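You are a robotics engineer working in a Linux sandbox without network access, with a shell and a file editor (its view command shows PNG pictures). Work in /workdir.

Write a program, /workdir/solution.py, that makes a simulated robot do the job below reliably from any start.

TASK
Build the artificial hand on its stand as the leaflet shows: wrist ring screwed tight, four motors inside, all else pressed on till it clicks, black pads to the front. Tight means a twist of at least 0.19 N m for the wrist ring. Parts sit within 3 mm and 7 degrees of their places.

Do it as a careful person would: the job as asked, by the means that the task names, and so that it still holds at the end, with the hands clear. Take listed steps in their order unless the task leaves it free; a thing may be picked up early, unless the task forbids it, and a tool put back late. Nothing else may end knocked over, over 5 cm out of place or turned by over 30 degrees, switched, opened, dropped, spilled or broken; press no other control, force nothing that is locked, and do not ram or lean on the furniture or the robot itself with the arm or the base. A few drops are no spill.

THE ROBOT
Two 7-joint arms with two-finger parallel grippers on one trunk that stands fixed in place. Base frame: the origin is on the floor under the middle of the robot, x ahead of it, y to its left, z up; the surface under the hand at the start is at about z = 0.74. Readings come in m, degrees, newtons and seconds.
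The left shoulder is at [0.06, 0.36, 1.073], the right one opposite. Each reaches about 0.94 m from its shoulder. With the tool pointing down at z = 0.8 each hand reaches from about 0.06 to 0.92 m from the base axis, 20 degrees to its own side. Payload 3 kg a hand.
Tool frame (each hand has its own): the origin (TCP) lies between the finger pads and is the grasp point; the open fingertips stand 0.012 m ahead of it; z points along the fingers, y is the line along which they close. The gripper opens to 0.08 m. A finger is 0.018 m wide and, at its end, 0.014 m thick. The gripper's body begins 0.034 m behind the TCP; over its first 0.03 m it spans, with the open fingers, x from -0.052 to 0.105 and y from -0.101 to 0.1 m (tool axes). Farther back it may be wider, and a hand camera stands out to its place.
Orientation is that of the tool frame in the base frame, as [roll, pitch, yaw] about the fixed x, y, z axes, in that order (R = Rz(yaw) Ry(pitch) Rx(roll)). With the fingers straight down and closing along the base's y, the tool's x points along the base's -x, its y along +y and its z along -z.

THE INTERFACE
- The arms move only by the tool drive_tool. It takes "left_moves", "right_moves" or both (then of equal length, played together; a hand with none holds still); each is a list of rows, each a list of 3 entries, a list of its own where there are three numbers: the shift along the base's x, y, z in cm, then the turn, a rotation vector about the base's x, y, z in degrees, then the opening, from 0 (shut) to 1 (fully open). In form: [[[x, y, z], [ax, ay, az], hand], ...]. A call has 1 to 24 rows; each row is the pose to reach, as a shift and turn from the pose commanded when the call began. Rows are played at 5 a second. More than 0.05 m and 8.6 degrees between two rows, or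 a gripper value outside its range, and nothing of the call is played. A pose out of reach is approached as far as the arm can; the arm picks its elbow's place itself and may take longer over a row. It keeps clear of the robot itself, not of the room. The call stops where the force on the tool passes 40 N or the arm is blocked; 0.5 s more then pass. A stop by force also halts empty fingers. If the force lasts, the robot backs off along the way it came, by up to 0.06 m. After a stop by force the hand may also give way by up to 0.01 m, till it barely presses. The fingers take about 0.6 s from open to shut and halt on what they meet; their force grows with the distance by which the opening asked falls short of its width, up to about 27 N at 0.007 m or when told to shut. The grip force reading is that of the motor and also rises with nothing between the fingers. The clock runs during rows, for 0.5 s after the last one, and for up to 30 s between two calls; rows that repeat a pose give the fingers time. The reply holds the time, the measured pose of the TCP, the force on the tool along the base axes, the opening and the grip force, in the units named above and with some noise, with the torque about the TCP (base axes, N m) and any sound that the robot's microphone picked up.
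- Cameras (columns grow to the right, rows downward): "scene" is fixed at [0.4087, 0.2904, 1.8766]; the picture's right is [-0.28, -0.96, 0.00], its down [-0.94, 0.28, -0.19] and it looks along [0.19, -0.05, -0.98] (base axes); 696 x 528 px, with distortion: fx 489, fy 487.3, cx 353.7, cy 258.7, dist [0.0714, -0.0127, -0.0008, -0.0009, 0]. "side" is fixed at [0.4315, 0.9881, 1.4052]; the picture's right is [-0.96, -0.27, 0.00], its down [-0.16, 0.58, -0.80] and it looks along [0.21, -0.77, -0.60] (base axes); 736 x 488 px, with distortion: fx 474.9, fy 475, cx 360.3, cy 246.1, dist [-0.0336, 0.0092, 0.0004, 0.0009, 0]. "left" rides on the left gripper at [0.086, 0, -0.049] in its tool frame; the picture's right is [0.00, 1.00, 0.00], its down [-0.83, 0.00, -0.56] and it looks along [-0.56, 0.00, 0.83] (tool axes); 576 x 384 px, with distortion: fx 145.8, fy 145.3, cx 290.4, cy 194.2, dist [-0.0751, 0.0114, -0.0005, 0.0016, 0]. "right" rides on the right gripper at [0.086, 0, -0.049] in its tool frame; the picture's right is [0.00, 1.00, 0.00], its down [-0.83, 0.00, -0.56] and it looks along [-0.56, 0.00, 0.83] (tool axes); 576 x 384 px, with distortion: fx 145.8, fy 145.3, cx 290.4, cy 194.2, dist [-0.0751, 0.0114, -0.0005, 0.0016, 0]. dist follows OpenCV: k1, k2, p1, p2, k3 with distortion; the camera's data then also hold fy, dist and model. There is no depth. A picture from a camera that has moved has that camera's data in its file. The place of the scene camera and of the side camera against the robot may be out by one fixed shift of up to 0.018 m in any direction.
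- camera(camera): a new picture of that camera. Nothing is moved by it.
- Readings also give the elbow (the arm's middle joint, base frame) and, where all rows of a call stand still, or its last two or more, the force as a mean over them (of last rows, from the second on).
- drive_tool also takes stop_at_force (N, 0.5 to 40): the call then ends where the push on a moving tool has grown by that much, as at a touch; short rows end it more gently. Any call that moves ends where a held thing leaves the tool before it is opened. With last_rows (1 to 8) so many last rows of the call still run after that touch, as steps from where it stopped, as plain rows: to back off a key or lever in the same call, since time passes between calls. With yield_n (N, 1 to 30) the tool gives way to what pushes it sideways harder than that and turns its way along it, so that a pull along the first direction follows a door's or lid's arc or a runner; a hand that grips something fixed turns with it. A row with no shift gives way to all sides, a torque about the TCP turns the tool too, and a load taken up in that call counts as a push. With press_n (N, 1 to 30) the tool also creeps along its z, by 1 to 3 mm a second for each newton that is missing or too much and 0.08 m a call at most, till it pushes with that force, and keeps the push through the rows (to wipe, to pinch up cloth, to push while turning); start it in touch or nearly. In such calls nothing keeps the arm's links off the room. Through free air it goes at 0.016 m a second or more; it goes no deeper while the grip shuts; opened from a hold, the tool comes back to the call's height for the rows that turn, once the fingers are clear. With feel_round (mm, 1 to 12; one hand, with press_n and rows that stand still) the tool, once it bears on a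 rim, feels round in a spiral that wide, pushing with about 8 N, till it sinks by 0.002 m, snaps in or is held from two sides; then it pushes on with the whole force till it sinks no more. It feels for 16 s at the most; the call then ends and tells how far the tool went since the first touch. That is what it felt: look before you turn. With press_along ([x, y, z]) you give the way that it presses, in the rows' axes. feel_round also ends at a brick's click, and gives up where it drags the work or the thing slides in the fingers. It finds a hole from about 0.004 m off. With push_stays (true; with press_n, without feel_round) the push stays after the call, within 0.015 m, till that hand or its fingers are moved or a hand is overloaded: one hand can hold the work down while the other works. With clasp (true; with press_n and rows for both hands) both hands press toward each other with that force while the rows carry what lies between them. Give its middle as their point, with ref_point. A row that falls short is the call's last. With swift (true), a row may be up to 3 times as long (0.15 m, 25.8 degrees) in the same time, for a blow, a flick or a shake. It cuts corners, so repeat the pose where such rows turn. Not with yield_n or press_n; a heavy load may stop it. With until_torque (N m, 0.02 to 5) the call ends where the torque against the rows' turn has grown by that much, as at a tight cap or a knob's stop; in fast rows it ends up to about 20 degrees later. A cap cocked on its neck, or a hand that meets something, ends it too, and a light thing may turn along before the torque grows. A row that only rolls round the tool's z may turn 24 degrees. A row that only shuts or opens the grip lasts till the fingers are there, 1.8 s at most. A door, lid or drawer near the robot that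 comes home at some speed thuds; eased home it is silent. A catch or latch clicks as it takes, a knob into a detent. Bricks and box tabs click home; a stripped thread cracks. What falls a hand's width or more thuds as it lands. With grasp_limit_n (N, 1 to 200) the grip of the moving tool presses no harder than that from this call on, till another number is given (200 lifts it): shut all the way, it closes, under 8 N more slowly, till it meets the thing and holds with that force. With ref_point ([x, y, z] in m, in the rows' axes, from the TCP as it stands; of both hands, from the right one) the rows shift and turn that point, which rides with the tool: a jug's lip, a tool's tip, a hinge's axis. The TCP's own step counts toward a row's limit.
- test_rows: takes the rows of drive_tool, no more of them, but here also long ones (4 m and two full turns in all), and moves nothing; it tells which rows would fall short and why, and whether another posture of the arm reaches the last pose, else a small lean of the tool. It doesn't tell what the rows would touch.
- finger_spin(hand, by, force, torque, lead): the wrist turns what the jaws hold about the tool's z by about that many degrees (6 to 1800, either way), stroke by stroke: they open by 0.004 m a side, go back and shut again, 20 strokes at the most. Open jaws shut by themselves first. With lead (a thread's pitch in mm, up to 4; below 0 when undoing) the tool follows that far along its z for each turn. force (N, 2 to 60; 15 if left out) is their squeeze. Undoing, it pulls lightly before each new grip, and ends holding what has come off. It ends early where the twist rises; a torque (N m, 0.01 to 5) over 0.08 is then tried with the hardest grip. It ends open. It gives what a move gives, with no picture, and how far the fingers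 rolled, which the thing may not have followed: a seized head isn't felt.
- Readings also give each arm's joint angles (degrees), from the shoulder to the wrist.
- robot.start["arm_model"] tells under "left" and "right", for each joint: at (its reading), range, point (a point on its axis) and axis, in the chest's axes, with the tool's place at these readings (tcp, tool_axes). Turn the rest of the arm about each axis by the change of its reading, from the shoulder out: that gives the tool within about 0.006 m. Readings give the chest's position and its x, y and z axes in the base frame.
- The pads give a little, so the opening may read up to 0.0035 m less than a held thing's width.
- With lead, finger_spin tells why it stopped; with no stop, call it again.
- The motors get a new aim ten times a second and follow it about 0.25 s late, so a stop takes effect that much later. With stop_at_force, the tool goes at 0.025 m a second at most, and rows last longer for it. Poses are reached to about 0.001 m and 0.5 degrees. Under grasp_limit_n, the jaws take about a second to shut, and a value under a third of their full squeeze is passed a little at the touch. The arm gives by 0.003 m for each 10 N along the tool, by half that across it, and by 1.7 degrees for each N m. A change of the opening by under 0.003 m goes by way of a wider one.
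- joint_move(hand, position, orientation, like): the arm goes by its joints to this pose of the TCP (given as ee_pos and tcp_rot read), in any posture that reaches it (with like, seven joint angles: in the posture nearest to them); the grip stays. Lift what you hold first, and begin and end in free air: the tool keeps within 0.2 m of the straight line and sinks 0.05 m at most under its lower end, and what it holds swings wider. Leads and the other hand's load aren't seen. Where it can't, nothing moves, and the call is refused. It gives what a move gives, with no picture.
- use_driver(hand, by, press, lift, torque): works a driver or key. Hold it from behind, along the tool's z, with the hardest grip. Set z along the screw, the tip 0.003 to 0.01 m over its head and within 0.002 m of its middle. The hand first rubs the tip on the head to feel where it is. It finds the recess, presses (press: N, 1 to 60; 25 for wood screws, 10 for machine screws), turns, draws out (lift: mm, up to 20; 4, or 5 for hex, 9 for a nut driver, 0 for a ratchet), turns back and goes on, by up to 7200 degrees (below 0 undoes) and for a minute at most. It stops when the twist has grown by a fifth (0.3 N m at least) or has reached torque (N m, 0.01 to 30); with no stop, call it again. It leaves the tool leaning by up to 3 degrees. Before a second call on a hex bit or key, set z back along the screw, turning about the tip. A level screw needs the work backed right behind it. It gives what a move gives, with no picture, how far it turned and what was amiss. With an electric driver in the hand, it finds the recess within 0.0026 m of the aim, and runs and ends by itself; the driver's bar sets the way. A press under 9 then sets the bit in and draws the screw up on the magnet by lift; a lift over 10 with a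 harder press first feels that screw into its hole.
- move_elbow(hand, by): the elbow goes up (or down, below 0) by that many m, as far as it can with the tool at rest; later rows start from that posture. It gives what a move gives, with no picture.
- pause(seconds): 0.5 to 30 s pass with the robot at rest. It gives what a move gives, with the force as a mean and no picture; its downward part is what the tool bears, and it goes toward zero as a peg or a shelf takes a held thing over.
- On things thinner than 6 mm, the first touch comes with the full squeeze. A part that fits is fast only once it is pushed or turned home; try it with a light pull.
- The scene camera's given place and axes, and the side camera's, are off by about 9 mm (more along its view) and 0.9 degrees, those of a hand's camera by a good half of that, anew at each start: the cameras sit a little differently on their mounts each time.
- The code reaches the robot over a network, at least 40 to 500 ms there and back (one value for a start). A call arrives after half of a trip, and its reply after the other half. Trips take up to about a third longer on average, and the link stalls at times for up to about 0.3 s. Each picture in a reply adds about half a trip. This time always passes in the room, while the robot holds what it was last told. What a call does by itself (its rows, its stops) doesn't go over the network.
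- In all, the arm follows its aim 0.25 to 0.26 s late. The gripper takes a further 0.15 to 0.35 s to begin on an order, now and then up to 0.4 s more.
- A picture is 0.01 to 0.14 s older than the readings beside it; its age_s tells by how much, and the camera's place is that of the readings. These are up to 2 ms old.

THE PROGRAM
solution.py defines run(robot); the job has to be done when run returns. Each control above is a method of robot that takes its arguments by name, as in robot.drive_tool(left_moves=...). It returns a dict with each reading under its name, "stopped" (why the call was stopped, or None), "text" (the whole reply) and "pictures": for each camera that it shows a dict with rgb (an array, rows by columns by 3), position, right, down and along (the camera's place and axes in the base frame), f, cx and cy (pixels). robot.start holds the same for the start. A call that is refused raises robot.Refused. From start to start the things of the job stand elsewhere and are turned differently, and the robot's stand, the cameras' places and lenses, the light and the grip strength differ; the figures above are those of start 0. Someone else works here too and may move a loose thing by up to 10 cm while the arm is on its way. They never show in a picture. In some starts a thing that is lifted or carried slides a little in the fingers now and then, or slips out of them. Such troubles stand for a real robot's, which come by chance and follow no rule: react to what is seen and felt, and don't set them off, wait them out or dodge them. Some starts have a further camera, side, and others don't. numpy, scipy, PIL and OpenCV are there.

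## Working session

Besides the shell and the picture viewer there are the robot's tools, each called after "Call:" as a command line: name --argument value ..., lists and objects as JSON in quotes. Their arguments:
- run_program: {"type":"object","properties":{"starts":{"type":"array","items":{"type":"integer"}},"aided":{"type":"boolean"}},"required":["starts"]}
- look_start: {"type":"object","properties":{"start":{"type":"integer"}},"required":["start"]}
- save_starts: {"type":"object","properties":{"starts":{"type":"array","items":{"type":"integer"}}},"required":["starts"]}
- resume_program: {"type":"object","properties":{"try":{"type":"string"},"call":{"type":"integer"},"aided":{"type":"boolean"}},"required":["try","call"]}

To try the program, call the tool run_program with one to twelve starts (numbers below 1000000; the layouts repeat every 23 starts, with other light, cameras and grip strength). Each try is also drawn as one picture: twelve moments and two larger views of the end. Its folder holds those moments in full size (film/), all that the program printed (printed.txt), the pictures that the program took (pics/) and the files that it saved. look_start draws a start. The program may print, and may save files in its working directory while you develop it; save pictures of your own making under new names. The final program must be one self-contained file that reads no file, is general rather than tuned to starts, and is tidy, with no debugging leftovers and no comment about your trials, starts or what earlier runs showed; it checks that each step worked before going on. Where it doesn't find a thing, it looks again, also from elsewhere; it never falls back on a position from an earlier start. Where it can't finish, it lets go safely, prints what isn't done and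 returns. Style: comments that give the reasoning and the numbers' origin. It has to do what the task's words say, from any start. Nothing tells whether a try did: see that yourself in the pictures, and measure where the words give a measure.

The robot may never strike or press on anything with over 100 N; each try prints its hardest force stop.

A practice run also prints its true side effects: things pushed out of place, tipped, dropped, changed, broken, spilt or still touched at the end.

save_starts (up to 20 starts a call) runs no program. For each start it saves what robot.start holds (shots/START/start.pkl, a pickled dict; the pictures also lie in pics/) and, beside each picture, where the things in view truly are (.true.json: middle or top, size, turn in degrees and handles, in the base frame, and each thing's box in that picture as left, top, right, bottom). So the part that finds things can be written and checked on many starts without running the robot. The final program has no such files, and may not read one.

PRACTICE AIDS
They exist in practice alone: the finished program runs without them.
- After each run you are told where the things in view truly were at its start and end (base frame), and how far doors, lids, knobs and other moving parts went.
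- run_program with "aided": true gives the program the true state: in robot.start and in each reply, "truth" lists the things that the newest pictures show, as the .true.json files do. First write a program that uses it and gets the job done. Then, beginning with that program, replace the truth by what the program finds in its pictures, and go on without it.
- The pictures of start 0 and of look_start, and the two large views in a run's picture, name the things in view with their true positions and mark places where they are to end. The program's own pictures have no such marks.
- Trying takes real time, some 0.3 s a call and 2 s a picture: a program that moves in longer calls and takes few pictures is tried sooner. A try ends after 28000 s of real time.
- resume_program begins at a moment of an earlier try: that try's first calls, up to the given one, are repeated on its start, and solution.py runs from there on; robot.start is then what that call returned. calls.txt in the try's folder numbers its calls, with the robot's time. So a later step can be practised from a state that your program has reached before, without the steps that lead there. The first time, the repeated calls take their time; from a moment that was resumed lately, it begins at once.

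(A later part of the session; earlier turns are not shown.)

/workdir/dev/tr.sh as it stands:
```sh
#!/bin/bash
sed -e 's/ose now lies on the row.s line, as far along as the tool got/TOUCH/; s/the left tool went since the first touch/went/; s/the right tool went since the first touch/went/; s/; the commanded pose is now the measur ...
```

Call:
run_program --starts '[62,65,66,67,68,72]' --aided true

```text
start 62: the program ran to its end; ended at 893 s after 434 calls; force stops 0; side effects: none; picture: runs/031_start62/film.png
truly, at the start (base frame, m): finger motor middle [0.737, 0.567, 0.759], turned -67.0 degrees; finger motor middle [0.755, 0.524, 0.759], turned -67.0 degrees; finger motor middle [0.772, 0.482, 0.759], turned -67.0 degrees; finger motor middle [0.724, 0.333, 0.757], turned 105.0 degrees; wrist ring middle [0.671, 0.3, 0.75], turned 102.0 degrees; hand palm middle [0.676, 0.181, 0.777], turned 84.0 degrees; knuckle bar middle [0.809, -0.004, 0.758], turned 128.0 degrees; finger link middle [0.553, 0.5, 0.765], turned 118.0 degrees; fingertip middle [0.572, 0.005, 0.762], turned 144.0 degrees; finger link middle [0.885, 0.33, 0.765], turned -84.0 degrees; fingertip middle [0.752, 0.112, 0.774], turned 177.0 degrees; finger link middle [0.55, 0.143, 0.765], turned -52.0 degrees; fingertip middle [0.661, -0.001, 0.762], turned 90.0 degrees; finger link middle [0.833, 0.304, 0.765], turned 89.0 degrees; fingertip middle [0.689, -0.276, 0.749], turned 81.0 degrees; thumb link middle [0.781, 0.371, 0.762], turned 110.0 degrees
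truly, at the end (base frame, m): finger motor middle [0.76, 0.15, 0.866], turned -109.0 degrees; finger motor middle [0.76, 0.192, 0.866], turned -105.0 degrees; finger motor middle [0.76, 0.128, 0.866], turned -89.0 degrees; finger motor middle [0.76, 0.171, 0.866], turned 83.0 degrees; wrist ring middle [0.76, 0.16, 0.786], turned 176.0 degrees; hand palm middle [0.768, 0.148, 0.834], turned -90.0 degrees; knuckle bar middle [0.759, 0.16, 0.89], turned -90.0 degrees; finger link middle [0.759, 0.149, 0.923], turned -90.0 degrees; fingertip middle [0.757, 0.128, 0.958], turned -90.0 degrees; finger link middle [0.759, 0.191, 0.916], turned -90.0 degrees; fingertip middle [0.757, 0.149, 0.961], turned -90.0 degrees; finger link middle [0.759, 0.128, 0.92], turned -90.0 degrees; fingertip middle [0.757, 0.17, 0.958], turned -90.0 degrees; finger link middle [0.759, 0.171, 0.92], turned -90.0 degrees; fingertip middle [0.757, 0.191, 0.954], turned -90.0 degrees; thumb link middle [0.756, 0.096, 0.851], turned -90.0 degrees
Every part is fitted.
real s 1055 cpu 163 robot s 892.9 calls 434 MB 540

start 65: the program ran to its end; ended at 815 s after 408 calls; force stops 0; side effects: none; picture: runs/031_start65/film.png
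truly, at the start (base frame, m): finger motor middle [0.762, 0.581, 0.759], turned -92.0 degrees; finger motor middle [0.761, 0.535, 0.759], turned -92.0 degrees; finger motor middle [0.76, 0.489, 0.759], turned -92.0 degrees; finger motor middle [0.801, 0.292, 0.757], turned 148.0 degrees; wrist ring middle [0.639, 0.271, 0.75], turned -16.0 degrees; hand palm middle [0.535, 0.376, 0.777], turned 93.0 degrees; knuckle bar middle [0.761, 0.042, 0.758], turned 168.0 degrees; finger link middle [0.877, 0.534, 0.765], turned -103.0 degrees; fingertip middle [0.575, 0.227, 0.762], turned -36.0 degrees; finger link middle [0.839, 0.668, 0.765], turned 69.0 degrees; fingertip middle [0.586, 0.087, 0.762], turned -163.0 degrees; finger link middle [0.6, 0.545, 0.775], turned 137.0 degrees; fingertip middle [0.787, -0.134, 0.762], turned -135.0 degrees; finger link middle [0.686, 0.536, 0.765], turned 92.0 degrees; fingertip middle [0.772, -0.057, 0.762], turned -62.0 degrees; thumb link middle [0.618, 0.016, 0.762], turned -124.0 degrees
truly, at the end (base frame, m): finger motor middle [0.76, 0.171, 0.866], turned -147.0 degrees; finger motor middle [0.76, 0.128, 0.866], turned -117.0 degrees; finger motor middle [0.76, 0.149, 0.866], turned -126.0 degrees; finger motor middle [0.76, 0.192, 0.866], turned 129.0 degrees; wrist ring middle [0.76, 0.16, 0.786], turned -5.0 degrees; hand palm middle [0.768, 0.147, 0.834], turned -90.0 degrees; knuckle bar middle [0.759, 0.16, 0.89], turned -90.0 degrees; finger link middle [0.759, 0.191, 0.916], turned -90.0 degrees; fingertip middle [0.757, 0.15, 0.961], turned -91.0 degrees; finger link middle [0.759, 0.171, 0.92], turned -90.0 degrees; fingertip middle [0.757, 0.129, 0.958], turned -90.0 degrees; finger link middle [0.759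, 0.129, 0.92], turned -91.0 degrees; fingertip middle [0.757, 0.191, 0.954], turned -90.0 degrees; finger link middle [0.759, 0.149, 0.923], turned -90.0 degrees; fingertip middle [0.757, 0.171, 0.958], turned -91.0 degrees; thumb link middle [0.756, 0.096, 0.851], turned -90.0 degrees
Every part is fitted.
real s 924 cpu 145 robot s 815.3 calls 408 MB 381

start 66: the program ran to its end; ended at 1403 s after 661 calls; force stops 0; side effects: none; picture: runs/031_start66/film.png
truly, at the start (base frame, m): finger motor middle [0.802, 0.593, 0.759], turned -98.0 degrees; finger motor middle [0.795, 0.548, 0.759], turned -98.0 degrees; finger motor middle [0.788, 0.502, 0.759], turned -98.0 degrees; finger motor middle [0.782, 0.457, 0.759], turned -98.0 degrees; wrist ring middle [0.757, 0.244, 0.75], turned 98.0 degrees; hand palm middle [0.55, 0.113, 0.777], turned -90.0 degrees; knuckle bar middle [0.773, 0.34, 0.758], turned 126.0 degrees; finger link middle [0.864, 0.258, 0.765], turned -45.0 degrees; fingertip middle [0.771, 0.13, 0.774], turned 115.0 degrees; finger link middle [0.706, 0.576, 0.765], turned 10.0 degrees; fingertip middle [0.802, 0.016, 0.762], turned 129.0 degrees; finger link middle [0.55, 0.259, 0.765], turned -74.0 degrees; fingertip middle [0.695, -0.126, 0.762], turned -104.0 degrees; finger link middle [0.868, 0.158, 0.765], turned 1.0 degrees; fingertip middle [0.668, 0.038, 0.762], turned 85.0 degrees; thumb link middle [0.655, 0.161, 0.762], turned 113.0 degrees
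truly, at the end (base frame, m): finger motor middle [0.76, 0.191, 0.866], turned -155.0 degrees; finger motor middle [0.761, 0.128, 0.866], turned -129.0 degrees; finger motor middle [0.76, 0.15, 0.866], turned -149.0 degrees; finger motor middle [0.76, 0.17, 0.866], turned -113.0 degrees; wrist ring middle [0.76, 0.16, 0.786], turned 112.0 degrees; hand palm middle [0.768, 0.148, 0.834], turned -90.0 degrees; knuckle bar middle [0.759, 0.16, 0.89], turned -90.0 degrees; finger link middle [0.759, 0.149, 0.923], turned -90.0 degrees; fingertip middle [0.649, 0.27, 0.762], turned 30.0 degrees; finger link middle [0.759, 0.128, 0.92], turned -90.0 degrees; fingertip middle [0.802, 0.016, 0.762], turned 129.0 degrees; finger link middle [0.762, 0.2, 0.762], turned 55.0 degrees; fingertip middle [0.695, -0.126, 0.762], turned -104.0 degrees; finger link middle [0.759, 0.17, 0.92], turned -89.0 degrees; fingertip middle [0.668, 0.038, 0.762], turned 85.0 degrees; thumb link middle [0.756, 0.096, 0.851], turned -90.0 degrees
battery: the battery slipped out
finger link: the finger link slipped out
finger link: no way to grip it was found
finger link: no way to grip it was found
finger link: none is to be found
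finger link: none is to be found
finger link: none is to be found
finger link: none is to be found
finger link: none is to be found
finger link: none is to be found
finger link: none is to be found
finger link: none is to be found
finger link: none is to be found
finger link: none is to be found
Giving up: Trouble('the finger link could not be fitted')
Not done: finger link, fingertip, fingertip, fingertip, fingertip
real s 1483 cpu 286 robot s 1402.9 calls 661 MB 558

start 67: the program ran to its end; ended at 831 s after 408 calls; force stops 0; side effects: none; picture: runs/031_start67/film.png
truly, at the start (base frame, m): finger motor middle [0.774, 0.587, 0.759], turned -75.0 degrees; finger motor middle [0.786, 0.542, 0.759], turned -75.0 degrees; finger motor middle [0.798, 0.498, 0.759], turned -75.0 degrees; finger motor middle [0.773, 0.319, 0.757], turned -90.0 degrees; wrist ring middle [0.669, 0.221, 0.75], turned -151.0 degrees; hand palm middle [0.552, 0.099, 0.777], turned 142.0 degrees; knuckle bar middle [0.684, 0.084, 0.758], turned -126.0 degrees; finger link middle [0.643, 0.63, 0.765], turned -90.0 degrees; fingertip middle [0.803, -0.095, 0.762], turned -155.0 degrees; finger link middle [0.567, 0.454, 0.765], turned 157.0 degrees; fingertip middle [0.807, -0.03, 0.762], turned -90.0 degrees; finger link middle [0.767, 0.384, 0.765], turned 25.0 degrees; fingertip middle [0.757, -0.11, 0.762], turned 170.0 degrees; finger link middle [0.815, 0.348, 0.765], turned -38.0 degrees; fingertip middle [0.548, -0.232, 0.751], turned 97.0 degrees; thumb link middle [0.74, 0.26, 0.762], turned 20.0 degrees
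truly, at the end (base frame, m): finger motor middle [0.76, 0.15, 0.866], turned -124.0 degrees; finger motor middle [0.76, 0.129, 0.866], turned -97.0 degrees; finger motor middle [0.76, 0.17, 0.866], turned -109.0 degrees; finger motor middle [0.76, 0.192, 0.866], turned -111.0 degrees; wrist ring middle [0.76, 0.16, 0.786], turned 8.0 degrees; hand palm middle [0.768, 0.148, 0.834], turned -90.0 degrees; knuckle bar middle [0.759, 0.16, 0.89], turned -90.0 degrees; finger link middle [0.759, 0.128, 0.92], turned -90.0 degrees; fingertip middle [0.757, 0.149, 0.961], turned -90.0 degrees; finger link middle [0.759, 0.191, 0.916], turned -89.0 degrees; fingertip middle [0.757, 0.17, 0.958], turned -90.0 degrees; finger link middle [0.759, 0.17, 0.92], turned -89.0 degrees; fingertip middle [0.757, 0.128, 0.959], turned -90.0 degrees; finger link middle [0.759, 0.149, 0.923], turned -90.0 degrees; fingertip middle [0.757, 0.191, 0.954], turned -90.0 degrees; thumb link middle [0.756, 0.096, 0.851], turned -90.0 degrees
Every part is fitted.
A part was heard to come loose after it had clicked in.
real s 966 cpu 150 robot s 830.5 calls 408 MB 535

start 68: the program ran to its end; ended at 972 s after 420 calls; force stops 1, the hardest at 40 N; side effects: none; picture: runs/031_start68/film.png
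truly, at the start (base frame, m): finger motor middle [0.822, 0.544, 0.757], turned -61.0 degrees; finger motor middle [0.745, 0.487, 0.759], turned -87.0 degrees; finger motor middle [0.748, 0.442, 0.759], turned -87.0 degrees; finger motor middle [0.751, 0.396, 0.759], turned -87.0 degrees; wrist ring middle [0.819, 0.274, 0.75], turned 96.0 degrees; hand palm middle [0.549, 0.402, 0.777], turned -90.0 degrees; knuckle bar middle [0.752, -0.092, 0.758], turned 155.0 degrees; finger link middle [0.768, 0.641, 0.765], turned -172.0 degrees; fingertip middle [0.707, -0.118, 0.749], turned 15.0 degrees; finger link middle [0.686, 0.336, 0.765], turned 170.0 degrees; fingertip middle [0.888, -0.213, 0.762], turned 42.0 degrees; finger link middle [0.542, 0.15, 0.765], turned -48.0 degrees; fingertip middle [0.594, 0.166, 0.762], turned 152.0 degrees; finger link middle [0.81, 0.464, 0.765], turned -175.0 degrees; fingertip middle [0.715, -0.22, 0.762], turned -141.0 degrees; thumb link middle [0.697, 0.255, 0.762], turned 100.0 degrees
truly, at the end (base frame, m): finger motor middle [0.76, 0.191, 0.866], turned -110.0 degrees; finger motor middle [0.76, 0.128, 0.866], turned -113.0 degrees; finger motor middle [0.76, 0.171, 0.866], turned -120.0 degrees; finger motor middle [0.76, 0.149, 0.866], turned -114.0 degrees; wrist ring middle [0.76, 0.16, 0.786], turned 53.0 degrees; hand palm middle [0.768, 0.148, 0.834], turned -90.0 degrees; knuckle bar middle [0.759, 0.16, 0.89], turned -90.0 degrees; finger link middle [0.759, 0.191, 0.916], turned -90.0 degrees; fingertip middle [0.757, 0.191, 0.954], turned -90.0 degrees; finger link middle [0.759, 0.17, 0.92], turned -90.0 degrees; fingertip middle [0.757, 0.17, 0.958], turned -90.0 degrees; finger link middle [0.759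, 0.15, 0.923], turned -91.0 degrees; fingertip middle [0.757, 0.129, 0.958], turned -90.0 degrees; finger link middle [0.759, 0.128, 0.92], turned -90.0 degrees; fingertip middle [0.757, 0.149, 0.961], turned -90.0 degrees; thumb link middle [0.756, 0.096, 0.851], turned -91.0 degrees
finger link: stopped in row 18 (left hand): the force on the tool passed its limit at 40 N (the readings are from after the stop); the commanded pose is now the measured one
Every part is fitted.
real s 1069 cpu 150 robot s 972.2 calls 420 MB 390

start 72: the program ran to its end; ended at 1127 s after 546 calls; force stops 0; side effects: none; picture: runs/031_start72/film.png
truly, at the start (base frame, m): finger motor middle [0.766, 0.574, 0.759], turned -90.0 degrees; finger motor middle [0.766, 0.528, 0.759], turned -90.0 degrees; finger motor middle [0.765, 0.482, 0.759], turned -90.0 degrees; finger motor middle [0.714, 0.386, 0.757], turned 126.0 degrees; wrist ring middle [0.706, 0.317, 0.75], turned 99.0 degrees; hand palm middle [0.816, 0.223, 0.777], turned 152.0 degrees; knuckle bar middle [0.643, 0.134, 0.758], turned 51.0 degrees; finger link middle [0.631, 0.318, 0.765], turned -101.0 degrees; fingertip middle [0.703, -0.299, 0.762], turned -142.0 degrees; finger link middle [0.927, 0.318, 0.765], turned -105.0 degrees; fingertip middle [0.846, -0.113, 0.762], turned -39.0 degrees; finger link middle [0.77, 0.646, 0.75], turned -1.0 degrees; fingertip middle [0.634, 0.025, 0.762], turned -132.0 degrees; finger link middle [0.703, 0.528, 0.765], turned -122.0 degrees; fingertip middle [0.757, -0.184, 0.762], turned -67.0 degrees; thumb link middle [0.698, 0.653, 0.762], turned -124.0 degrees
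truly, at the end (base frame, m): finger motor middle [0.76, 0.128, 0.866], turned -120.0 degrees; finger motor middle [0.76, 0.149, 0.866], turned -136.0 degrees; finger motor middle [0.76, 0.171, 0.866], turned -127.0 degrees; finger motor middle [0.76, 0.191, 0.866], turned 91.0 degrees; wrist ring middle [0.76, 0.16, 0.786], turned 87.0 degrees; hand palm middle [0.768, 0.147, 0.834], turned -90.0 degrees; knuckle bar middle [0.759, 0.16, 0.89], turned -90.0 degrees; finger link middle [0.759, 0.149, 0.923], turned -90.0 degrees; fingertip middle [0.757, 0.17, 0.958], turned -90.0 degrees; finger link middle [0.759, 0.171, 0.92], turned -90.0 degrees; fingertip middle [0.757, 0.191, 0.954], turned -89.0 degrees; finger link middle [0.759, 0.191, 0.916], turned -90.0 degrees; fingertip middle [0.757, 0.128, 0.958], turned -90.0 degrees; finger link middle [0.759, 0.128, 0.92], turned -90.0 degrees; fingertip middle [0.757, 0.15, 0.961], turned -91.0 degrees; thumb link middle [0.756, 0.096, 0.851], turned -90.0 degrees
knuckle bar: the knuckle bar is not where it was
finger link: the finger link slipped out
Every part is fitted.
real s 1264 cpu 188 robot s 1127.3 calls 546 MB 681
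```

```bash
cd /workdir/dev; cat det2.log; ./tr.sh 031_start66 | grep -n -A60 "slipped" | tail -130
```

```text
030_start57 76 s doubt [] moved [] []
030_start58 168 s doubt [] moved [] []
030_start60 232 s doubt [] moved [] []
030_start61 93 s doubt [] moved [] []
028_start26 84 s doubt ['thumb tip'] moved [] []
028_start31 87 s doubt [] moved [] []
028_start34 83 s doubt [] moved [] []
028_start35 79 s doubt [] moved [] []
028_start37 73 s doubt [] moved [] []
028_start39 80 s doubt [] moved [] []
027_start24 81 s doubt ['thumb tip', 'finger link'] moved [] []
027_start30 75 s doubt ['finger link'] moved [] []
027_start38 74 s doubt [] moved [] []
027_start40 71 s doubt ['finger link', 'finger link'] moved [] []
027_start46 54 s doubt [] moved [] []
026_start29 58 s doubt [] moved [] []
026_start32 59 s doubt [] moved [] []
026_start36 59 s doubt [] moved [] []
026_start41 61 s doubt ['thumb tip'] moved [] []
023_start27 59 s doubt ['finger link', 'finger link'] moved [] []
023_start28 58 s doubt ['finger link'] moved [] []
023_start33 64 s doubt ['thumb tip', 'finger link'] moved [] []
113: 225 498.8 !! travel the battery slipped out
114: 225 498.8 !! lower_onto the battery slipped out
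115: 225 498.8 !! press_on the battery slipped out
116- 234 518.4 . joint {'hand': 'left'} pos [ 579.7 520.1 1059.7] F [0.2, -0.2, 0.1] w 79.9 
117- 234 518.4 parked left [ 43. 44. -20. 90. -2. 34. 52.] [-14. 12. -1. 102. -5. 85. -14.]
118- 236 523.4 search found [('battery', [0.746, 0.064, 0.763], '')] missing
119- 236 523.4 STAGE r battery [0.746 0.064 0.763] z0 pick 76/40 o12 put 120/40 o12 tcp[ 8. -0. 41.] w13 c5.1 -> [ 0.73 -0.03 0.74]
120- 238 533.8 confirm moved [-0.5 0.4 -0. 0. -0. 0.4] 
121- 240 536.7 {'sf': 4} pos [743.9 56.6 781.6] F [0.4, 0.7, -0.8] w 25.3 
122- 243 539.0 held moved [ 0.6 0.1 0.5 -0.1 -0. 0.1] | plan 
123- 243 539.0 picked w 12.3
124- 245 542.9 held moved [-0.1 0.1 -0.2 0. 0. -0.1] | plan 
125- 247 545.8 {'sf': 2} pos [734.3 -36.3 781.7] F [-0.2, -0.4, 0.6] w 12.3 TOUCH 
126- 250 549.2 let go 
127- 250 549.2 MOVE l battery [ 0.73 -0.03 0.762] z0 pick -150/5 o12 put 0/5 o12 tcp[-0. -4. 47.] w32 c2.0 -> [0.786 0.16 0.834]
128- 252 556.8 . joint {'hand': 'right'} pos [ 579.9 -520.3 1059.8] F [-0.4, -0.2, -0.3] w 24.3 
129- 252 556.8 parked right [ -9. 74. 47. 61. -8. 66. -103.] [-19. 12. 4. 102. -6. 85. -13.]
130- 255 562.9 confirm moved [0. 0.2 0. 0. 0. 0.3] 
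131- 257 565.6 {'sf': 4} pos [726.6 -32.4 786.6] F [0.2, -0.5, 0.3] w 43.8 
132- 260 568.4 held moved [-0.1 -0. 0.6 -0.1 0.1 -0. ] | plan 
133- 260 568.4 picked w 32.2
134- 263 575.4 held moved [ 0.1 0. -0.1 0.1 -0.1 0. ] | plan 
135- 265 577.7 {'sf': 3} pos [790.6 160.2 898.3] F [-0.1, 0.0, -0.9] w 32.2 TOUCH 
136- 265 577.7 touch - home [ 0.4 -0.1 18.7] home [790.2 160.3 879.6]
137- 266 582.1 {'press_n': 5, 'feel_round': 4} pos [789.3 160.3 879.2] F [0.0, -0.5, 0.6] [-1.14, -0.11, 1.8] w 32.2 d from two sides snap [('went', [-0.0013, 0.0, -0.0188])]
138- 268 584.8 let go 
139- 268 584.8 MOVE l thumb link [0.654 0.16 0.762] z0 pick 113/30 o12 put -90/30 o12 tcp[15. -1. 37.] w22 c6.0 -> [0.757 0.102 0.829]
140- 271 590.6 confirm moved [ 0.8 0. 0. -0. -0. -0.9] E [-1.1 -0.1 -0.1] yaw -1.3 tilt 0.0/0
141- 273 594.0 {'sf': 4} pos [649.5 170.2 776.9] F [0.5, 0.0, -0.3] w 34.0 
142- 276 596.3 held moved [-0.4 0.2 -0.5 0.1 -0.1 -0. ] E [-0.2 0. -0.9] yaw -0.3 tilt 0.3/1 | plan E [-0.2 0.5 -0.4] yaw -0.3 tilt 0.2/1
143- 276 596.3 picked w 21.7
144- 279 606.1 held moved [ 0. -0.1 0. -0.2 0. 0.1] E [ 0.1 0.7 -0.2] yaw -0.1 tilt 0.6/0 | plan E [ 0.1 0.7 -0.2] yaw -0.1 tilt 0.4/0
145- 281 608.8 {'sf': 3} pos [755.8 85.7 869.1] F [0.2, -0.7, -0.3] w 21.6 TOUCH 
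146- 281 608.8 touch - home [-0.5 0. 3.2] home [756.3 85.7 865.9]
147- 282 610.2 {'press_n': 10} pos [756.2 85.5 866.3] F [2.8, -1.2, 8.7] [1.82, -0.68, 6.75] w 21.6 snap
148- 284 613.7 let go E [ 0.4 0.3 -0.6] yaw 0.2 tilt 0.0/0
149- 284 613.7 MOVE r thumb tip [ 0.706 -0.313 0.758] z0 pick 77/30 o17 put -88/30 o17 tcp[ 0. -2. 21.] w22 c3.5 -> [0.757 0.09 0.862]
150- 285 618.0 parked left [ 27. 62. 2. 47. -28. 86. -56.] [ -2. 12. -14. 103. -3. 85. -15.]
151- 287 622.0 confirm moved [ 0.8 0.1 0. -0. -0. -1.4] 
152- 289 625.3 {'sf': 4} pos [ 706.5 -311.8 760.1] F [0.1, 0.1, -0.6] w 39.4 
153- 292 627.8 held moved [ 0.1 0.6 -2.9 -0.1 0. 0. ] | plan 
154- 292 627.8 picked w 22.6
155- 295 635.0 held moved [-0.1 -0.1 -0.2 0. -0.1 -0. ] | plan 
156- 297 637.4 {'sf': 3} pos [754.2 89.1 894.2] F [0.0, -0.3, 0.7] w 22.6 TOUCH 
157- 297 637.4 touch - home [-0.3 -0. 8.9] home [754.5 89.1 885.3]
158- 298 640.8 {'press_n': 5, 'feel_round': 4} pos [755.8 88.6 883.9] F [0.0, -0.4, 1.4] [0.36, -0.9, 2.83] w 22.5 d from two sides snap [('went', [0.0013, -0.0003, -0.01])]
159- 300 643.5 let go 
160- 300 643.5 MOVE l finger link [0.549 0.26 0.765] z0 pick 15/0 o12 put 0/0 o12 tcp[ 0. 0. 27.] w18 c1.0 -> [0.76 0.129 0.895]
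161- 301 648.9 parked right [ 22. 54. 12. 66. 20. 42. 102.] [-18. 11. 2. 103. -6. 85. -14.]
162- 303 652.5 confirm moved [-0.1 0.3 -0. -0. 0. 1.6] E [-0.3 0.7 0. ] yaw 0.3 tilt 0.0/0
163- 305 656.0 {'sf': 4} pos [550. 260.1 766.5] F [0.1, -0.1, -0.2] w 29.5 
164- 308 658.3 held moved [ 0. 0.2 0. 0.1 -0.2 0. ] E [ 0.5 0.1 -0.3] yaw 0.1 tilt 0.2/0 | plan E [ 0.3 -0. -0.3] yaw 0.1 tilt 0.1/0
165- 308 658.3 picked w 17.3
166- 309 661.2 {} pos [753.8 132.7 950.6] F [0.2, 0.2, 0.3] w 0.1 ng left the tool thud
167: 309 661.2 !! travel the finger link slipped out
168: 309 661.2 !! lower_onto the finger link slipped out
169: 309 661.2 !! press_on the finger link slipped out
170- 319 682.4 . joint {'hand': 'left'} pos [ 580.3 520. 1060. ] F [0.4, 0.1, 0.0] w 79.8 
171- 319 682.4 parked left [ 25. 29. -8. 115. 7. 37. 52.] [-15. 12. -0. 102. -5. 86. -14.]
172- 322 689.2 search found [('finger link', [0.764, 0.2, 0.761], '?')] missing
173- 324 699.9 parked right [ 26. 68. 30. 45. -8. 67. -80.] [-16. 12. 1. 102. -5. 85. -14.]
174- 331 713.5 search found missing ['finger link']
175- 331 713.5 MOVE l finger link [0.706 0.576 0.765] z0 pick -79/0 o12 put -180/0 o12 tcp[-0. -0. 27.] w18 c0.6 -> [0.76 0.129 0.895]
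176- 333 726.2 confirm moved [ 0.2 -0.3 -0. -0. 0. -2.3] E [-0.3 -0.3 0. ] yaw -1.2 tilt 0.0/0
177- 335 729.6 {'sf': 4} pos [705.6 576.6 766.5] F [0.2, -0.1, -0.6] w 29.8 
178- 338 731.9 held moved [ 0. -0. -0.2 -0. 0.1 0. ] E [ 0. 0.2 -0.6] yaw -0.9 tilt 0.3/0 | plan E [-0.1 0.2 -0.4] yaw -0.9 tilt 0.4/0
179- 338 731.9 picked w 17.6
180- 340 736.9 held moved [-0. -0. 0.1 0. 0. 0. ] E [-0.6 -0.4 0.4] yaw -0.9 tilt 0.4/1 | plan E [-0.5 -0.5 0.3] yaw -0.9 tilt 0.4/1
181- 342 739.6 {'sf': 3} pos [760. 128.5 921.8] F [-0.3, -1.8, -1.6] w 17.3 TOUCH snap
182- 342 739.6 touch - home [-0.1 -0.2 0.4] home [760.1 128.7 921.4]
183- 344 741.9 let go E [ 0.2 0.7 -0.2] yaw 0.2 tilt 0.0/0
184- 344 741.9 MOVE l finger link [0.85 0.37 0.765] z0 pick -30/5 o12 put -90/5 o8 tcp[-0. -1. 27.] w20 c2.8 -> [0.76 0.15 0.898]
185- 348 748.8 confirm moved [-0.2 0.3 0. 0. 0. 0.5] E [-1. 0.4 0. ] yaw 0.5 tilt 0.0/0
186- 350 752.4 {'sf': 4} pos [850.3 369.7 766.6] F [-0.6, -0.3, -1.2] w 31.6 
187- 353 754.7 held moved [ 0.2 0.1 -0.5 -0.1 -0.1 0. ] E [-0.4 0.5 0.4] yaw 0.3 tilt 0.3/0 | plan E [-0.6 0.5 0.9] yaw 0.3 tilt 0.4/0
188- 353 754.7 picked w 19.2
189- 355 758.8 held moved [-0.1 -0. 0.5 0. 0. -0. ] E [0.3 1.2 0.1] yaw 0.4 tilt 0.2/0 | plan E [ 0.3 1.1 -0.5] yaw 0.4 tilt 0.2/0
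190- 357 761.5 {'sf': 3} pos [759.1 149.8 925.6] F [0.4, 1.6, -2.6] w 19.2 TOUCH snap
191- 357 761.5 touch - home [0.1 0.6 1.3] home [759. 149.2 924.3]
192- 359 764.2 let go E [ 0.1 0.7 -0.2] yaw 0.2 tilt 0.0/0
193- 359 764.2 MOVE l finger link [0.85 0.31 0.765] z0 pick 15/5 o12 put -90/5 o8 tcp[-0. -1. 27.] w20 c2.8 -> [0.76 0.171 0.895]
194- 362 769.4 confirm moved [ 0.4 -0.3 0. 0. 0. 0.4] E [-0.5 -0.2 0. ] yaw 0.4 tilt 0.0/0
195- 364 773.1 {'sf': 4} pos [850.3 310. 766.5] F [0.8, -0.5, -0.5] w 31.2 
196- 367 775.4 held moved [ 0.2 0. -0.1 -0. -0.1 0. ] E [ 0.5 -0.4 -0.3] yaw -0.4 tilt 0.5/0 | plan E [ 0.4 -0.5 -0.2] yaw -0.4 tilt 0.4/0
197- 367 775.4 picked w 19.2
198- 369 780.7 held moved [-0.3 0. 0.2 0. 0.1 0. ] E [0.2 0.3 0.3] yaw -0.2 tilt 0.3/1 | plan E [0.2 0. 0.1] yaw -0.2 tilt 0.3/1
199- 371 783.1 {'sf': 3} pos [759.5 171. 930.9] F [0.8, 0.5, 0.1] w 19.2 TOUCH 
200- 371 783.1 touch - home [0.6 0.2 9.7] home [758.9 170.8 921.2]
201- 372 785.6 {'press_n': 5, 'feel_round': 4} pos [759.1 170.5 921.9] F [-0.6, 0.4, 0.8] [-0.27, -0.44, 2.06] w 19.2 d from two sides snap [('went', [0.0003, -0.0004, -0.0008])]
202- 374 787.9 let go E [ 0. 0.7 -0.2] yaw -0.8 tilt 0.0/0
203- 375 792.3 parked left [ -1. 39. 20. 82. -9. 60. -70.] [-15. 12. 0. 102. -5. 86. -14.]
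204- 396 826.0 . joint {'hand': 'right'} pos [ 580.1 -520.2 1059.9] F [0.6, 0.6, -0.6] w 79.7 
205- 396 826.0 parked right [ 1. 57. 36. 73. -50. 44. -139.] [-15. 12. -0. 102. -5. 86. -14.]
206- 424 867.1 search found missing ['finger link']
207- 425 886.4 parked left [ -5. 44. 18. 84. -21. 56. -69.] [-18. 12. 3. 102. -6. 85. -14.]
208- 446 919.0 . joint {'hand': 'right'} pos [ 579.8 -520.7 1059.5] F [-0.1, -0.9, -0.3] w 79.7 
209- 446 919.0 parked right [ -8. 53. 36. 84. -49. 38. -142.] [-17. 12. 1. 103. -6. 85. -14.]
210- 474 960.0 search found missing ['finger link']
211- 474 960.0 MOVE l finger link [0.759 0.192 0.918] z0 pick -90/20 o12 put -90/20 o12 tcp[-5. -1. 41.] w20 c4.1 -> [0.76 0.192 0.891]
212- 477 982.0 confirm moved [15.6 -0.1 -0. -0. 0. -1.2] E [-0.1 6.1 -2.2] yaw -2.0 tilt 0.0/0
213- 477 982.0 picked w 31.3
214- 477 982.0 !! next_move no way to grip it was found
215- 482 996.4 . joint {'hand': 'left'} pos [ 580.7 520.1 1060.3] F [-0.2, 0.1, -0.7] w 80.0 
216- 482 996.4 parked left [ -15. 48. 46. 72. -34. 74. -170.] [-16. 12. 1. 102. -6. 86. -14.]
217- 489 1010.6 search found [('finger link', [0.711, 0.162, 0.759], '?')] missing
218- 497 1033.6 search found missing ['finger link']
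219- 499 1052.8 . joint {'hand': 'left'} pos [ 580. 521. 1059.9] F [-0.9, 0.2, 0.4] w 80.0 
220- 499 1052.8 parked left [ 28. 29. -12. 94. 7. 58. 93.] [-13. 12. -3. 102. -5. 85. -14.]
221- 520 1086.5 . joint {'hand': 'right'} pos [ 579.9 -520.6 1059.8] F [-0.6, 0.1, 0.2] w 79.7 
222- 520 1086.5 parked right [ 1. 57. 36. 74. -49. 44. -139.] [-16. 12. 1. 102. -6. 85. -14.]
223- 548 1126.8 search found missing ['finger link']
224- 549 1145.2 parked left [ -5. 45. 18. 83. -21. 57. -70.] [-18. 12. 3. 103. -6. 85. -13.]
225- 570 1177.8 . joint {'hand': 'right'} pos [ 580.3 -520.4 1059.8] F [0.5, -0.6, 0.2] w 79.7 
226- 570 1177.8 parked right [ -9. 53. 37. 84. -50. 38. -142.] [-16. 12. 1. 102. -5. 85. -14.]
227- 598 1218.6 search found missing ['finger link']
228- 598 1218.6 MOVE l finger link [0.759 0.192 0.918] z0 pick -90/20 o12 put -90/20 o12 tcp[-5. -1. 41.] w20 c4.1 -> [0.76 0.192 0.891]
229- 601 1232.8 confirm moved [15.6 -0.3 -0. -0. 0. -1.3] E [-0.3 6.1 -2.2] yaw -2.1 tilt 0.0/0
```

```bash
cd /workdir/dev; ./tr.sh 031_start67 | grep -n -B14 -A14 "pop"; echo; ./tr.sh 031_start68 | grep -n -B14 -A20 "passed its\|measured one\|readings are"; echo; ./tr.sh 031_start72 | grep -B6 -A10 '!!'
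```

```text
129- 238 546.8 {'sf': 4} pos [643.5 630.8 765.1] F [0.0, 0.4, -0.1] w 29.8 
130- 241 549.2 held moved [ 0. 0.2 0.6 0. 0.1 -0. ] E [ 0.6 0.2 -0.3] yaw -0.0 tilt 0.1/0 | plan E [ 0.4 0.3 -0.9] yaw 0.0 tilt 0.1/0
131- 241 549.2 picked w 17.8
132- 243 554.2 held moved [ 0. 0.1 -0.1 0. -0. 0. ] E [ 0.7 -0.4 0.3] yaw 0.0 tilt 0.0/0 | plan E [ 0.6 -0.4 0.4] yaw -0.0 tilt 0.1/0
133- 245 556.5 {'sf': 3} pos [760.8 128.5 929.3] F [-1.0, 0.2, -0.3] w 17.8 TOUCH 
134- 245 556.5 touch - home [ 1.1 -0.2 9.9] home [759.7 128.7 919.4]
135- 246 559.9 {'press_n': 5, 'feel_round': 4} pos [760. 128.2 921.5] F [0.7, 0.6, 1.5] [-1.35, 1.13, 3.1] w 17.8 d from two sides [('went', [-0.0009, 0.0002, -0.0078])]
136- 247 561.2 {'press_n': 10} pos [760.3 128.2 920.7] F [-3.0, 0.5, 10.7] [-2.64, 0.93, 7.92] w 17.8 
137- 248 562.6 {'press_n': 16} pos [760.4 128.1 920.5] F [-5.2, -0.2, 15.5] [-4.7, 1.23, 14.4] w 17.8 
138- 249 564.0 {'press_n': 22} pos [760.4 128.1 920.4] F [-8.2, 1.5, 21.8] [-7.6, 1.56, 20.36] w 17.8 
139- 252 567.2 held moved [-0. -0. 0.1 0. -0.1 0. ] E [0.1 0.2 0.5] yaw 0.0 tilt 0.1/0 | plan E [0.1 0.1 0.5] yaw 0.0 tilt 0.1/0
140- 254 569.6 {'sf': 3} pos [760.1 128.7 928.7] F [-0.2, -0.6, -0.6] w 17.8 TOUCH 
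141- 254 569.6 touch - home [ 0.4 -0. 9.3] home [759.7 128.7 919.4]
142- 255 572.3 {'press_n': 5, 'feel_round': 4} pos [760.1 128.7 920.5] F [-0.6, -0.9, -0.4] [-0.84, -0.92, 2.12] w 17.8 d from two sides snap [('went', [-0.0002, -0.0002, -0.0004])]
143: 256 573.5 {} pos [760.1 128.9 920.6] F [1.2, 0.4, -0.4] [0.0, -0.18, 0.34] w 29.7 pop
144- 257 574.6 let go E [ 0.3 -0.3 -0.2] yaw 0.1 tilt 0.0/0
145- 257 574.6 MOVE l finger link [0.815 0.348 0.765] z0 pick -37/20 o12 put -90/20 o12 tcp[-4. -1. 38.] w20 c2.4 -> [0.76 0.15 0.898]
146- 260 578.9 confirm moved [-0.7 -0.3 -0. 0. 0. -0.5] E [-1.2 0.3 0. ] yaw 0.1 tilt 0.0/0
147- 262 582.2 {'sf': 4} pos [810.4 350.4 779.3] F [-0.3, 0.0, 0.7] w 31.6 
148- 265 584.7 held moved [ 0.2 -0.1 0.1 -0.2 -0. 0. ] E [-0.7 1. -0.4] yaw -0.2 tilt 0.2/0 | plan E [-0.8 1.2 -0.5] yaw -0.2 tilt 0.3/0
149- 265 584.7 picked w 19.1
150- 267 588.8 held moved [-0.1 -0. 0.2 0.1 0. -0. ] E [-0. 0.6 0.6] yaw 0.3 tilt 0.4/0 | plan E [0.1 0.6 0.4] yaw 0.3 tilt 0.4/0
151- 269 591.7 {'sf': 3} pos [759. 154.6 937.6] F [0.3, 0.0, -0.3] w 19.1 TOUCH snap
152- 269 591.7 touch - home [-0.3 0.8 0.8] home [759.3 153.8 936.8]
153- 271 594.4 let go E [ 0.2 0.7 -0.2] yaw 0.1 tilt 0.0/0
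154- 271 594.4 MOVE l finger link [0.767 0.384 0.765] z0 pick 26/20 o12 put -90/20 o12 tcp[-4. -1. 38.] w20 c2.5 -> [0.76 0.171 0.895]
155- 274 600.2 confirm moved [-0.1 -0.5 0. -0. 0. -0.6] E [-0. -0.2 0. ] yaw -0.0 tilt 0.0/0
156- 276 603.3 {'sf': 4} pos [762.5 381.8 776.5] F [0.3, -0.9, 0.0] w 31.4 
157- 279 605.7 held moved [ 0.1 -0. 0.1 -0.1 -0. 0. ] E [-0.1 -0.3 0.2] yaw -0.4 tilt 0.1/0 | plan E [-0.2 -0.3 0.1] yaw -0.4 tilt 0.2/0

140- 263 648.0 {'sf': 4} pos [685. 337. 767.] F [-0.2, 1.2, 0.1] w 31.0 
141- 266 650.9 held moved [ 0.3 0.1 0.1 -0.1 -0.1 0. ] E [0.2 0.2 0.3] yaw -0.4 tilt 0.0/0 | plan E [0.5 0.3 0.2] yaw -0.4 tilt 0.1/0
142- 266 650.9 picked w 19.3
143- 268 656.9 held moved [ 0.1 0. 0.1 0.1 0. -0. ] E [0.1 0.1 0.6] yaw -0.1 tilt 0.2/0 | plan E [0.1 0.1 0.5] yaw -0.1 tilt 0.1/0
144- 270 660.0 {'sf': 3} pos [757.8 168.5 931.9] F [1.5, 1.5, -0.4] w 19.3 TOUCH 
145- 270 660.0 touch - home [-1.4 -0.7 10.3] home [759.2 169.2 921.6]
146- 271 665.9 {'press_n': 5, 'feel_round': 4} pos [759.1 169.5 922.5] F [-0.4, -0.4, 0.3] [1.03, 1.99, 3.68] w 19.3 d from two sides snap [('went', [0.0013, 0.0013, -0.0093])]
147- 273 668.7 let go E [ 0.3 0.3 -0.2] yaw -0.0 tilt 0.0/0
148- 273 668.7 MOVE l finger link [0.768 0.64 0.765] z0 pick 9/5 o12 put 90/5 o8 tcp[ 0. -1. 27.] w20 c3.5 -> [0.76 0.191 0.891]
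149- 276 674.4 confirm moved [-0.4 -0.5 -0. -0. 0. -0. ] E [ 0.1 -0. -0. ] yaw 1.2 tilt 0.0/0
150- 278 678.8 {'sf': 4} pos [767.1 643.7 767.3] F [0.1, 0.1, -0.1] w 31.3 
151- 281 681.7 held moved [-0.2 0.1 0.2 0.1 0.1 0. ] E [ 0.1 -0.1 0.7] yaw -0.2 tilt 0.2/0 | plan E [-0.1 -0.1 0.5] yaw -0.2 tilt 0.2/0
152- 281 681.7 picked w 19.4
153- 282 686.7 {} pos [761.2 188.9 946.9] F [-2.1, 0.0, 1.7] w 19.4 after the stop) 
154: 282 686.7 !! travel stopped in row 18 (left hand): the force on the tool passed its limit at 40 N (the readings are from after the stop)
155: 282 686.7 !! lower_onto stopped in row 18 (left hand): the force on the tool passed its limit at 40 N (the readings are from after the stop)
156: 282 686.7 !! press_on stopped in row 18 (left hand): the force on the tool passed its limit at 40 N (the readings are from after the stop)
157- 285 698.7 held moved [ 0.1 -0.1 -0.2 -0.1 -0. -0. ] E [-0.5 -0.5 0.4] yaw -0.3 tilt 0.2/0 | plan E [-0.6 -0.5 0.6] yaw -0.3 tilt 0.1/0
158- 287 702.5 {'sf': 2} pos [649.6 270. 767.1] F [-0.6, 0.8, 0.0] w 19.4 TOUCH 
159- 290 706.5 let go E [2. 1. 0.] yaw -1.0 tilt 0.0/0
160- 290 706.5 MOVE l finger link [0.65 0.27 0.765] z0 pick 45/5 o12 put -90/5 o8 tcp[-0. -1. 27.] w20 c2.8 -> [0.76 0.191 0.891]
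161- 293 716.8 confirm moved [-1.7 0.8 0. 0. 0. 0.5] E [0.3 0.4 0. ] yaw -0.5 tilt 0.0/0
162- 295 721.2 {'sf': 4} pos [648.7 270.5 765.7] F [-1.3, -0.4, 0.5] w 31.6 
163- 298 723.8 held moved [ 0.3 0.2 0.2 0. -0.1 0. ] E [ 0.1 0.1 -0.3] yaw -0.5 tilt 0.2/0 | plan E [ 0. -0.2 -0.5] yaw -0.5 tilt 0.1/0
164- 298 723.8 picked w 19.6
165- 301 732.8 held moved [-0.1 -0. 0.2 -0. 0.1 -0. ] E [ 0.5 -0.3 0.2] yaw -0.0 tilt 0.3/0 | plan E [ 0.5 -0.3 0. ] yaw 0.0 tilt 0.2/0
166- 303 736.0 {'sf': 3} pos [759.2 190.2 925.6] F [-0.3, 0.4, 0.1] w 19.6 TOUCH 
167- 303 736.0 touch - home [ 0. -0.2 9.5] home [759.2 190.4 916.1]
168- 304 738.5 {'press_n': 5, 'feel_round': 4} pos [758.8 190.5 917. ] F [-0.3, 0.4, 0.5] [-0.81, 0.72, 1.63] w 19.6 d from two sides snap [('went', [-0.0003, 0.0003, -0.0008])]
169- 306 741.3 let go E [ 0.3 0.3 -0.2] yaw -0.0 tilt 0.0/0
170- 306 741.3 MOVE l fingertip [0.594 0.166 0.762] z0 pick -118/0 o12 put -0/0 o12 tcp[-0. -2. 27.] w18 c0.5 -> [0.76 0.128 0.935]
171- 309 746.4 confirm moved [ 0.2 0.4 -0. -0. -0. 0.2] E [-0. -0.2 -0.2] yaw -0.1 tilt 0.0/0
172- 311 750.6 {'sf': 4} pos [592.7 164.3 765.4] F [-0.5, 0.3, 0.6] w 29.3 
173- 314 753.5 held moved [-0.1 0.1 -0. 0.1 -0. 0. ] E [-0. -0.9 -0.2] yaw -0.3 tilt 0.4/0 | plan E [-0. -0.8 -0.2] yaw -0.3 tilt 0.4/0
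174- 314 753.5 picked w 16.8
175- 317 760.5 held moved [-0. 0. -0.1 0. 0. -0. ] E [ 0.2 -0.1 -0.3] yaw 0.3 tilt 0.4/0 | plan E [ 0.2 -0.2 -0.2] yaw 0.3 tilt 0.4/0
176- 319 764.0 {'sf': 3} pos [759.8 128.5 961.2] F [-3.8, -0.5, -3.3] w 16.8 TOUCH snap

 200 490.5 touch - home [ 0.1 -0.7 21.4] home [760.1 192.4 885.5]
 201 499.6 {'press_n': 5, 'feel_round': 4} pos [760. 191.3 885.7] F [1.0, 0.5, 0.1] [-0.43, 0.63, 3.22] w 10.8 d from two sides [('went', [-0.0002, -0.0004, 0.0])]
 202 501.1 {'press_n': 4} pos [760.1 191.4 885.6] F [-0.1, 0.6, 3.6] [-0.9, 0.55, 3.55] w 10.8 
 204 504.3 let go E [0.3 0.4 0. ] yaw 104.0 tilt 0.0/0
 204 504.3 MOVE l knuckle bar [0.643 0.134 0.758] z0 pick 51/5 o12 put -90/5 o12 tcp[-1. -1. 15.] w32 c1.1 -> [0.76 0.16 0.871]
 206 509.6 moved: [('knuckle bar', array([0.634, 0.147, 0.758]))]
 206 509.6 !! confirm the knuckle bar is not where it was
 206 509.6 !! pick the knuckle bar is not where it was
 216 533.6 search found [('knuckle bar', [0.666, 0.185, 0.758], '')] missing
 216 533.6 MOVE l knuckle bar [0.666 0.185 0.758] z0 pick 49/10 o12 put -90/10 o12 tcp[-22. -1. 15.] w32 c3.4 -> [0.76 0.16 0.871]
 218 539.1 confirm moved [-0.4 0.1 0. 0. 0. -0.2] E [-0. -0.6 0.4] yaw 0.1 tilt 0.0/0
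 220 543.1 {'sf': 4} pos [652.3 167.7 755.3] F [0.3, 0.7, -0.1] w 45.0 
 223 546.0 held moved [ 0.1 0.3 0.3 -0. 0.1 0.2] E [-0.7 -0.1 0.4] yaw -0.6 tilt 0.2/0 | plan E [-0.6 -0.4 0.2] yaw -0.8 tilt 0.2/0
 223 546.0 picked w 32.4
 226 553.1 held moved [-0. 0. 0. 0. 0. 0.] E [0.5 0.4 0.2] yaw -0.3 tilt 0.0/0 | plan E [0.5 0.3 0.2] yaw -0.3 tilt 0.0/0
 228 556.2 {'sf': 3} pos [758.6 182.3 887. ] F [2.9, 0.0, -1.4] w 32.4 TOUCH snap
 228 556.2 touch - home [-0.1 0.7 1.1] home [758.7 181.6 885.9]
 230 558.8 let go E [ 0.9 -0.1 -0.6] yaw -0.0 tilt 0.0/0
--
 390 835.2 MOVE l finger link [0.77 0.33 0.765] z0 pick -135/5 o12 put -90/5 o8 tcp[-0. -1. 27.] w20 c2.8 -> [0.76 0.191 0.891]
 394 845.7 confirm moved [-0.5 0.5 0. 0. 0. -1.1] E [ 0.8 -0. 0. ] yaw -1.1 tilt 0.0/0
 396 849.5 {'sf': 4} pos [772.4 329.9 768.2] F [-0.6, 0.4, 0.6] w 31.2 
 399 852.0 held moved [-0.1 0.4 -0.4 -0.1 0. -0. ] E [-0.1 -0.2 0. ] yaw 0.8 tilt 0.2/0 | plan E [-0.4 0. 0.4] yaw 0.8 tilt 0.2/0
 399 852.0 picked w 19.6
 400 854.9 {} pos [764.9 250. 931.9] F [-1.3, -2.4, 1.9] w 0.1 ng left the tool 
 400 854.9 !! travel the finger link slipped out
 400 854.9 !! lower_onto the finger link slipped out
 400 854.9 !! press_on the finger link slipped out
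 408 870.9 search found [('finger link', [0.816, 0.348, 0.75], '')] missing
 408 870.9 STAGE l finger link [0.816 0.348 0.75 ] z90 pick -31/30 o12 put 135/60 o12 tcp[ -0. -10. 33.] w18 c8.7 -> [0.831 0.309 0.74 ]
 410 879.8 confirm moved [ 0.1 0. 1.1 0. 0.1 -0. ] E [-1. 0.3 -0.2] yaw -0.2 tilt 90.0/90
 412 882.9 {'sf': 4} pos [808.2 351.6 760.2] F [-0.1, -0.3, -0.6] w 30.3 
 415 885.4 held moved [ 0.2 -0.5 0.1 0.1 0. -0. ] E [-1.4 1.2 0.2] yaw -0.5 tilt 89.7/90 | plan E [-1.4 1. -0.3] yaw -0.5 tilt 89.8/90
 415 885.4 picked w 17.4
 418 892.3 held moved [-0. -0.1 -0. 0. -0. 0. ] E [-0.5 -0.2 2.9] yaw -0.2 tilt 0.1/0 | plan E [-0.4 -0.4 2.9] yaw -0.2 tilt 0.1/0
 420 895.5 {'sf': 2} pos [823.7 316.1 774.7] F [0.6, -0.1, 0.1] w 17.4 TOUCH 
 423 898.9 let go E [-1. 1. 0.] yaw 0.0 tilt 0.0/0
 423 898.9 MOVE l finger link [0.83 0.31 0.765] z0 pick -135/0 o12 put -90/0 o8 tcp[ 0. -1. 27.] w20 c2.8 -> [0.76 0.191 0.891]
```

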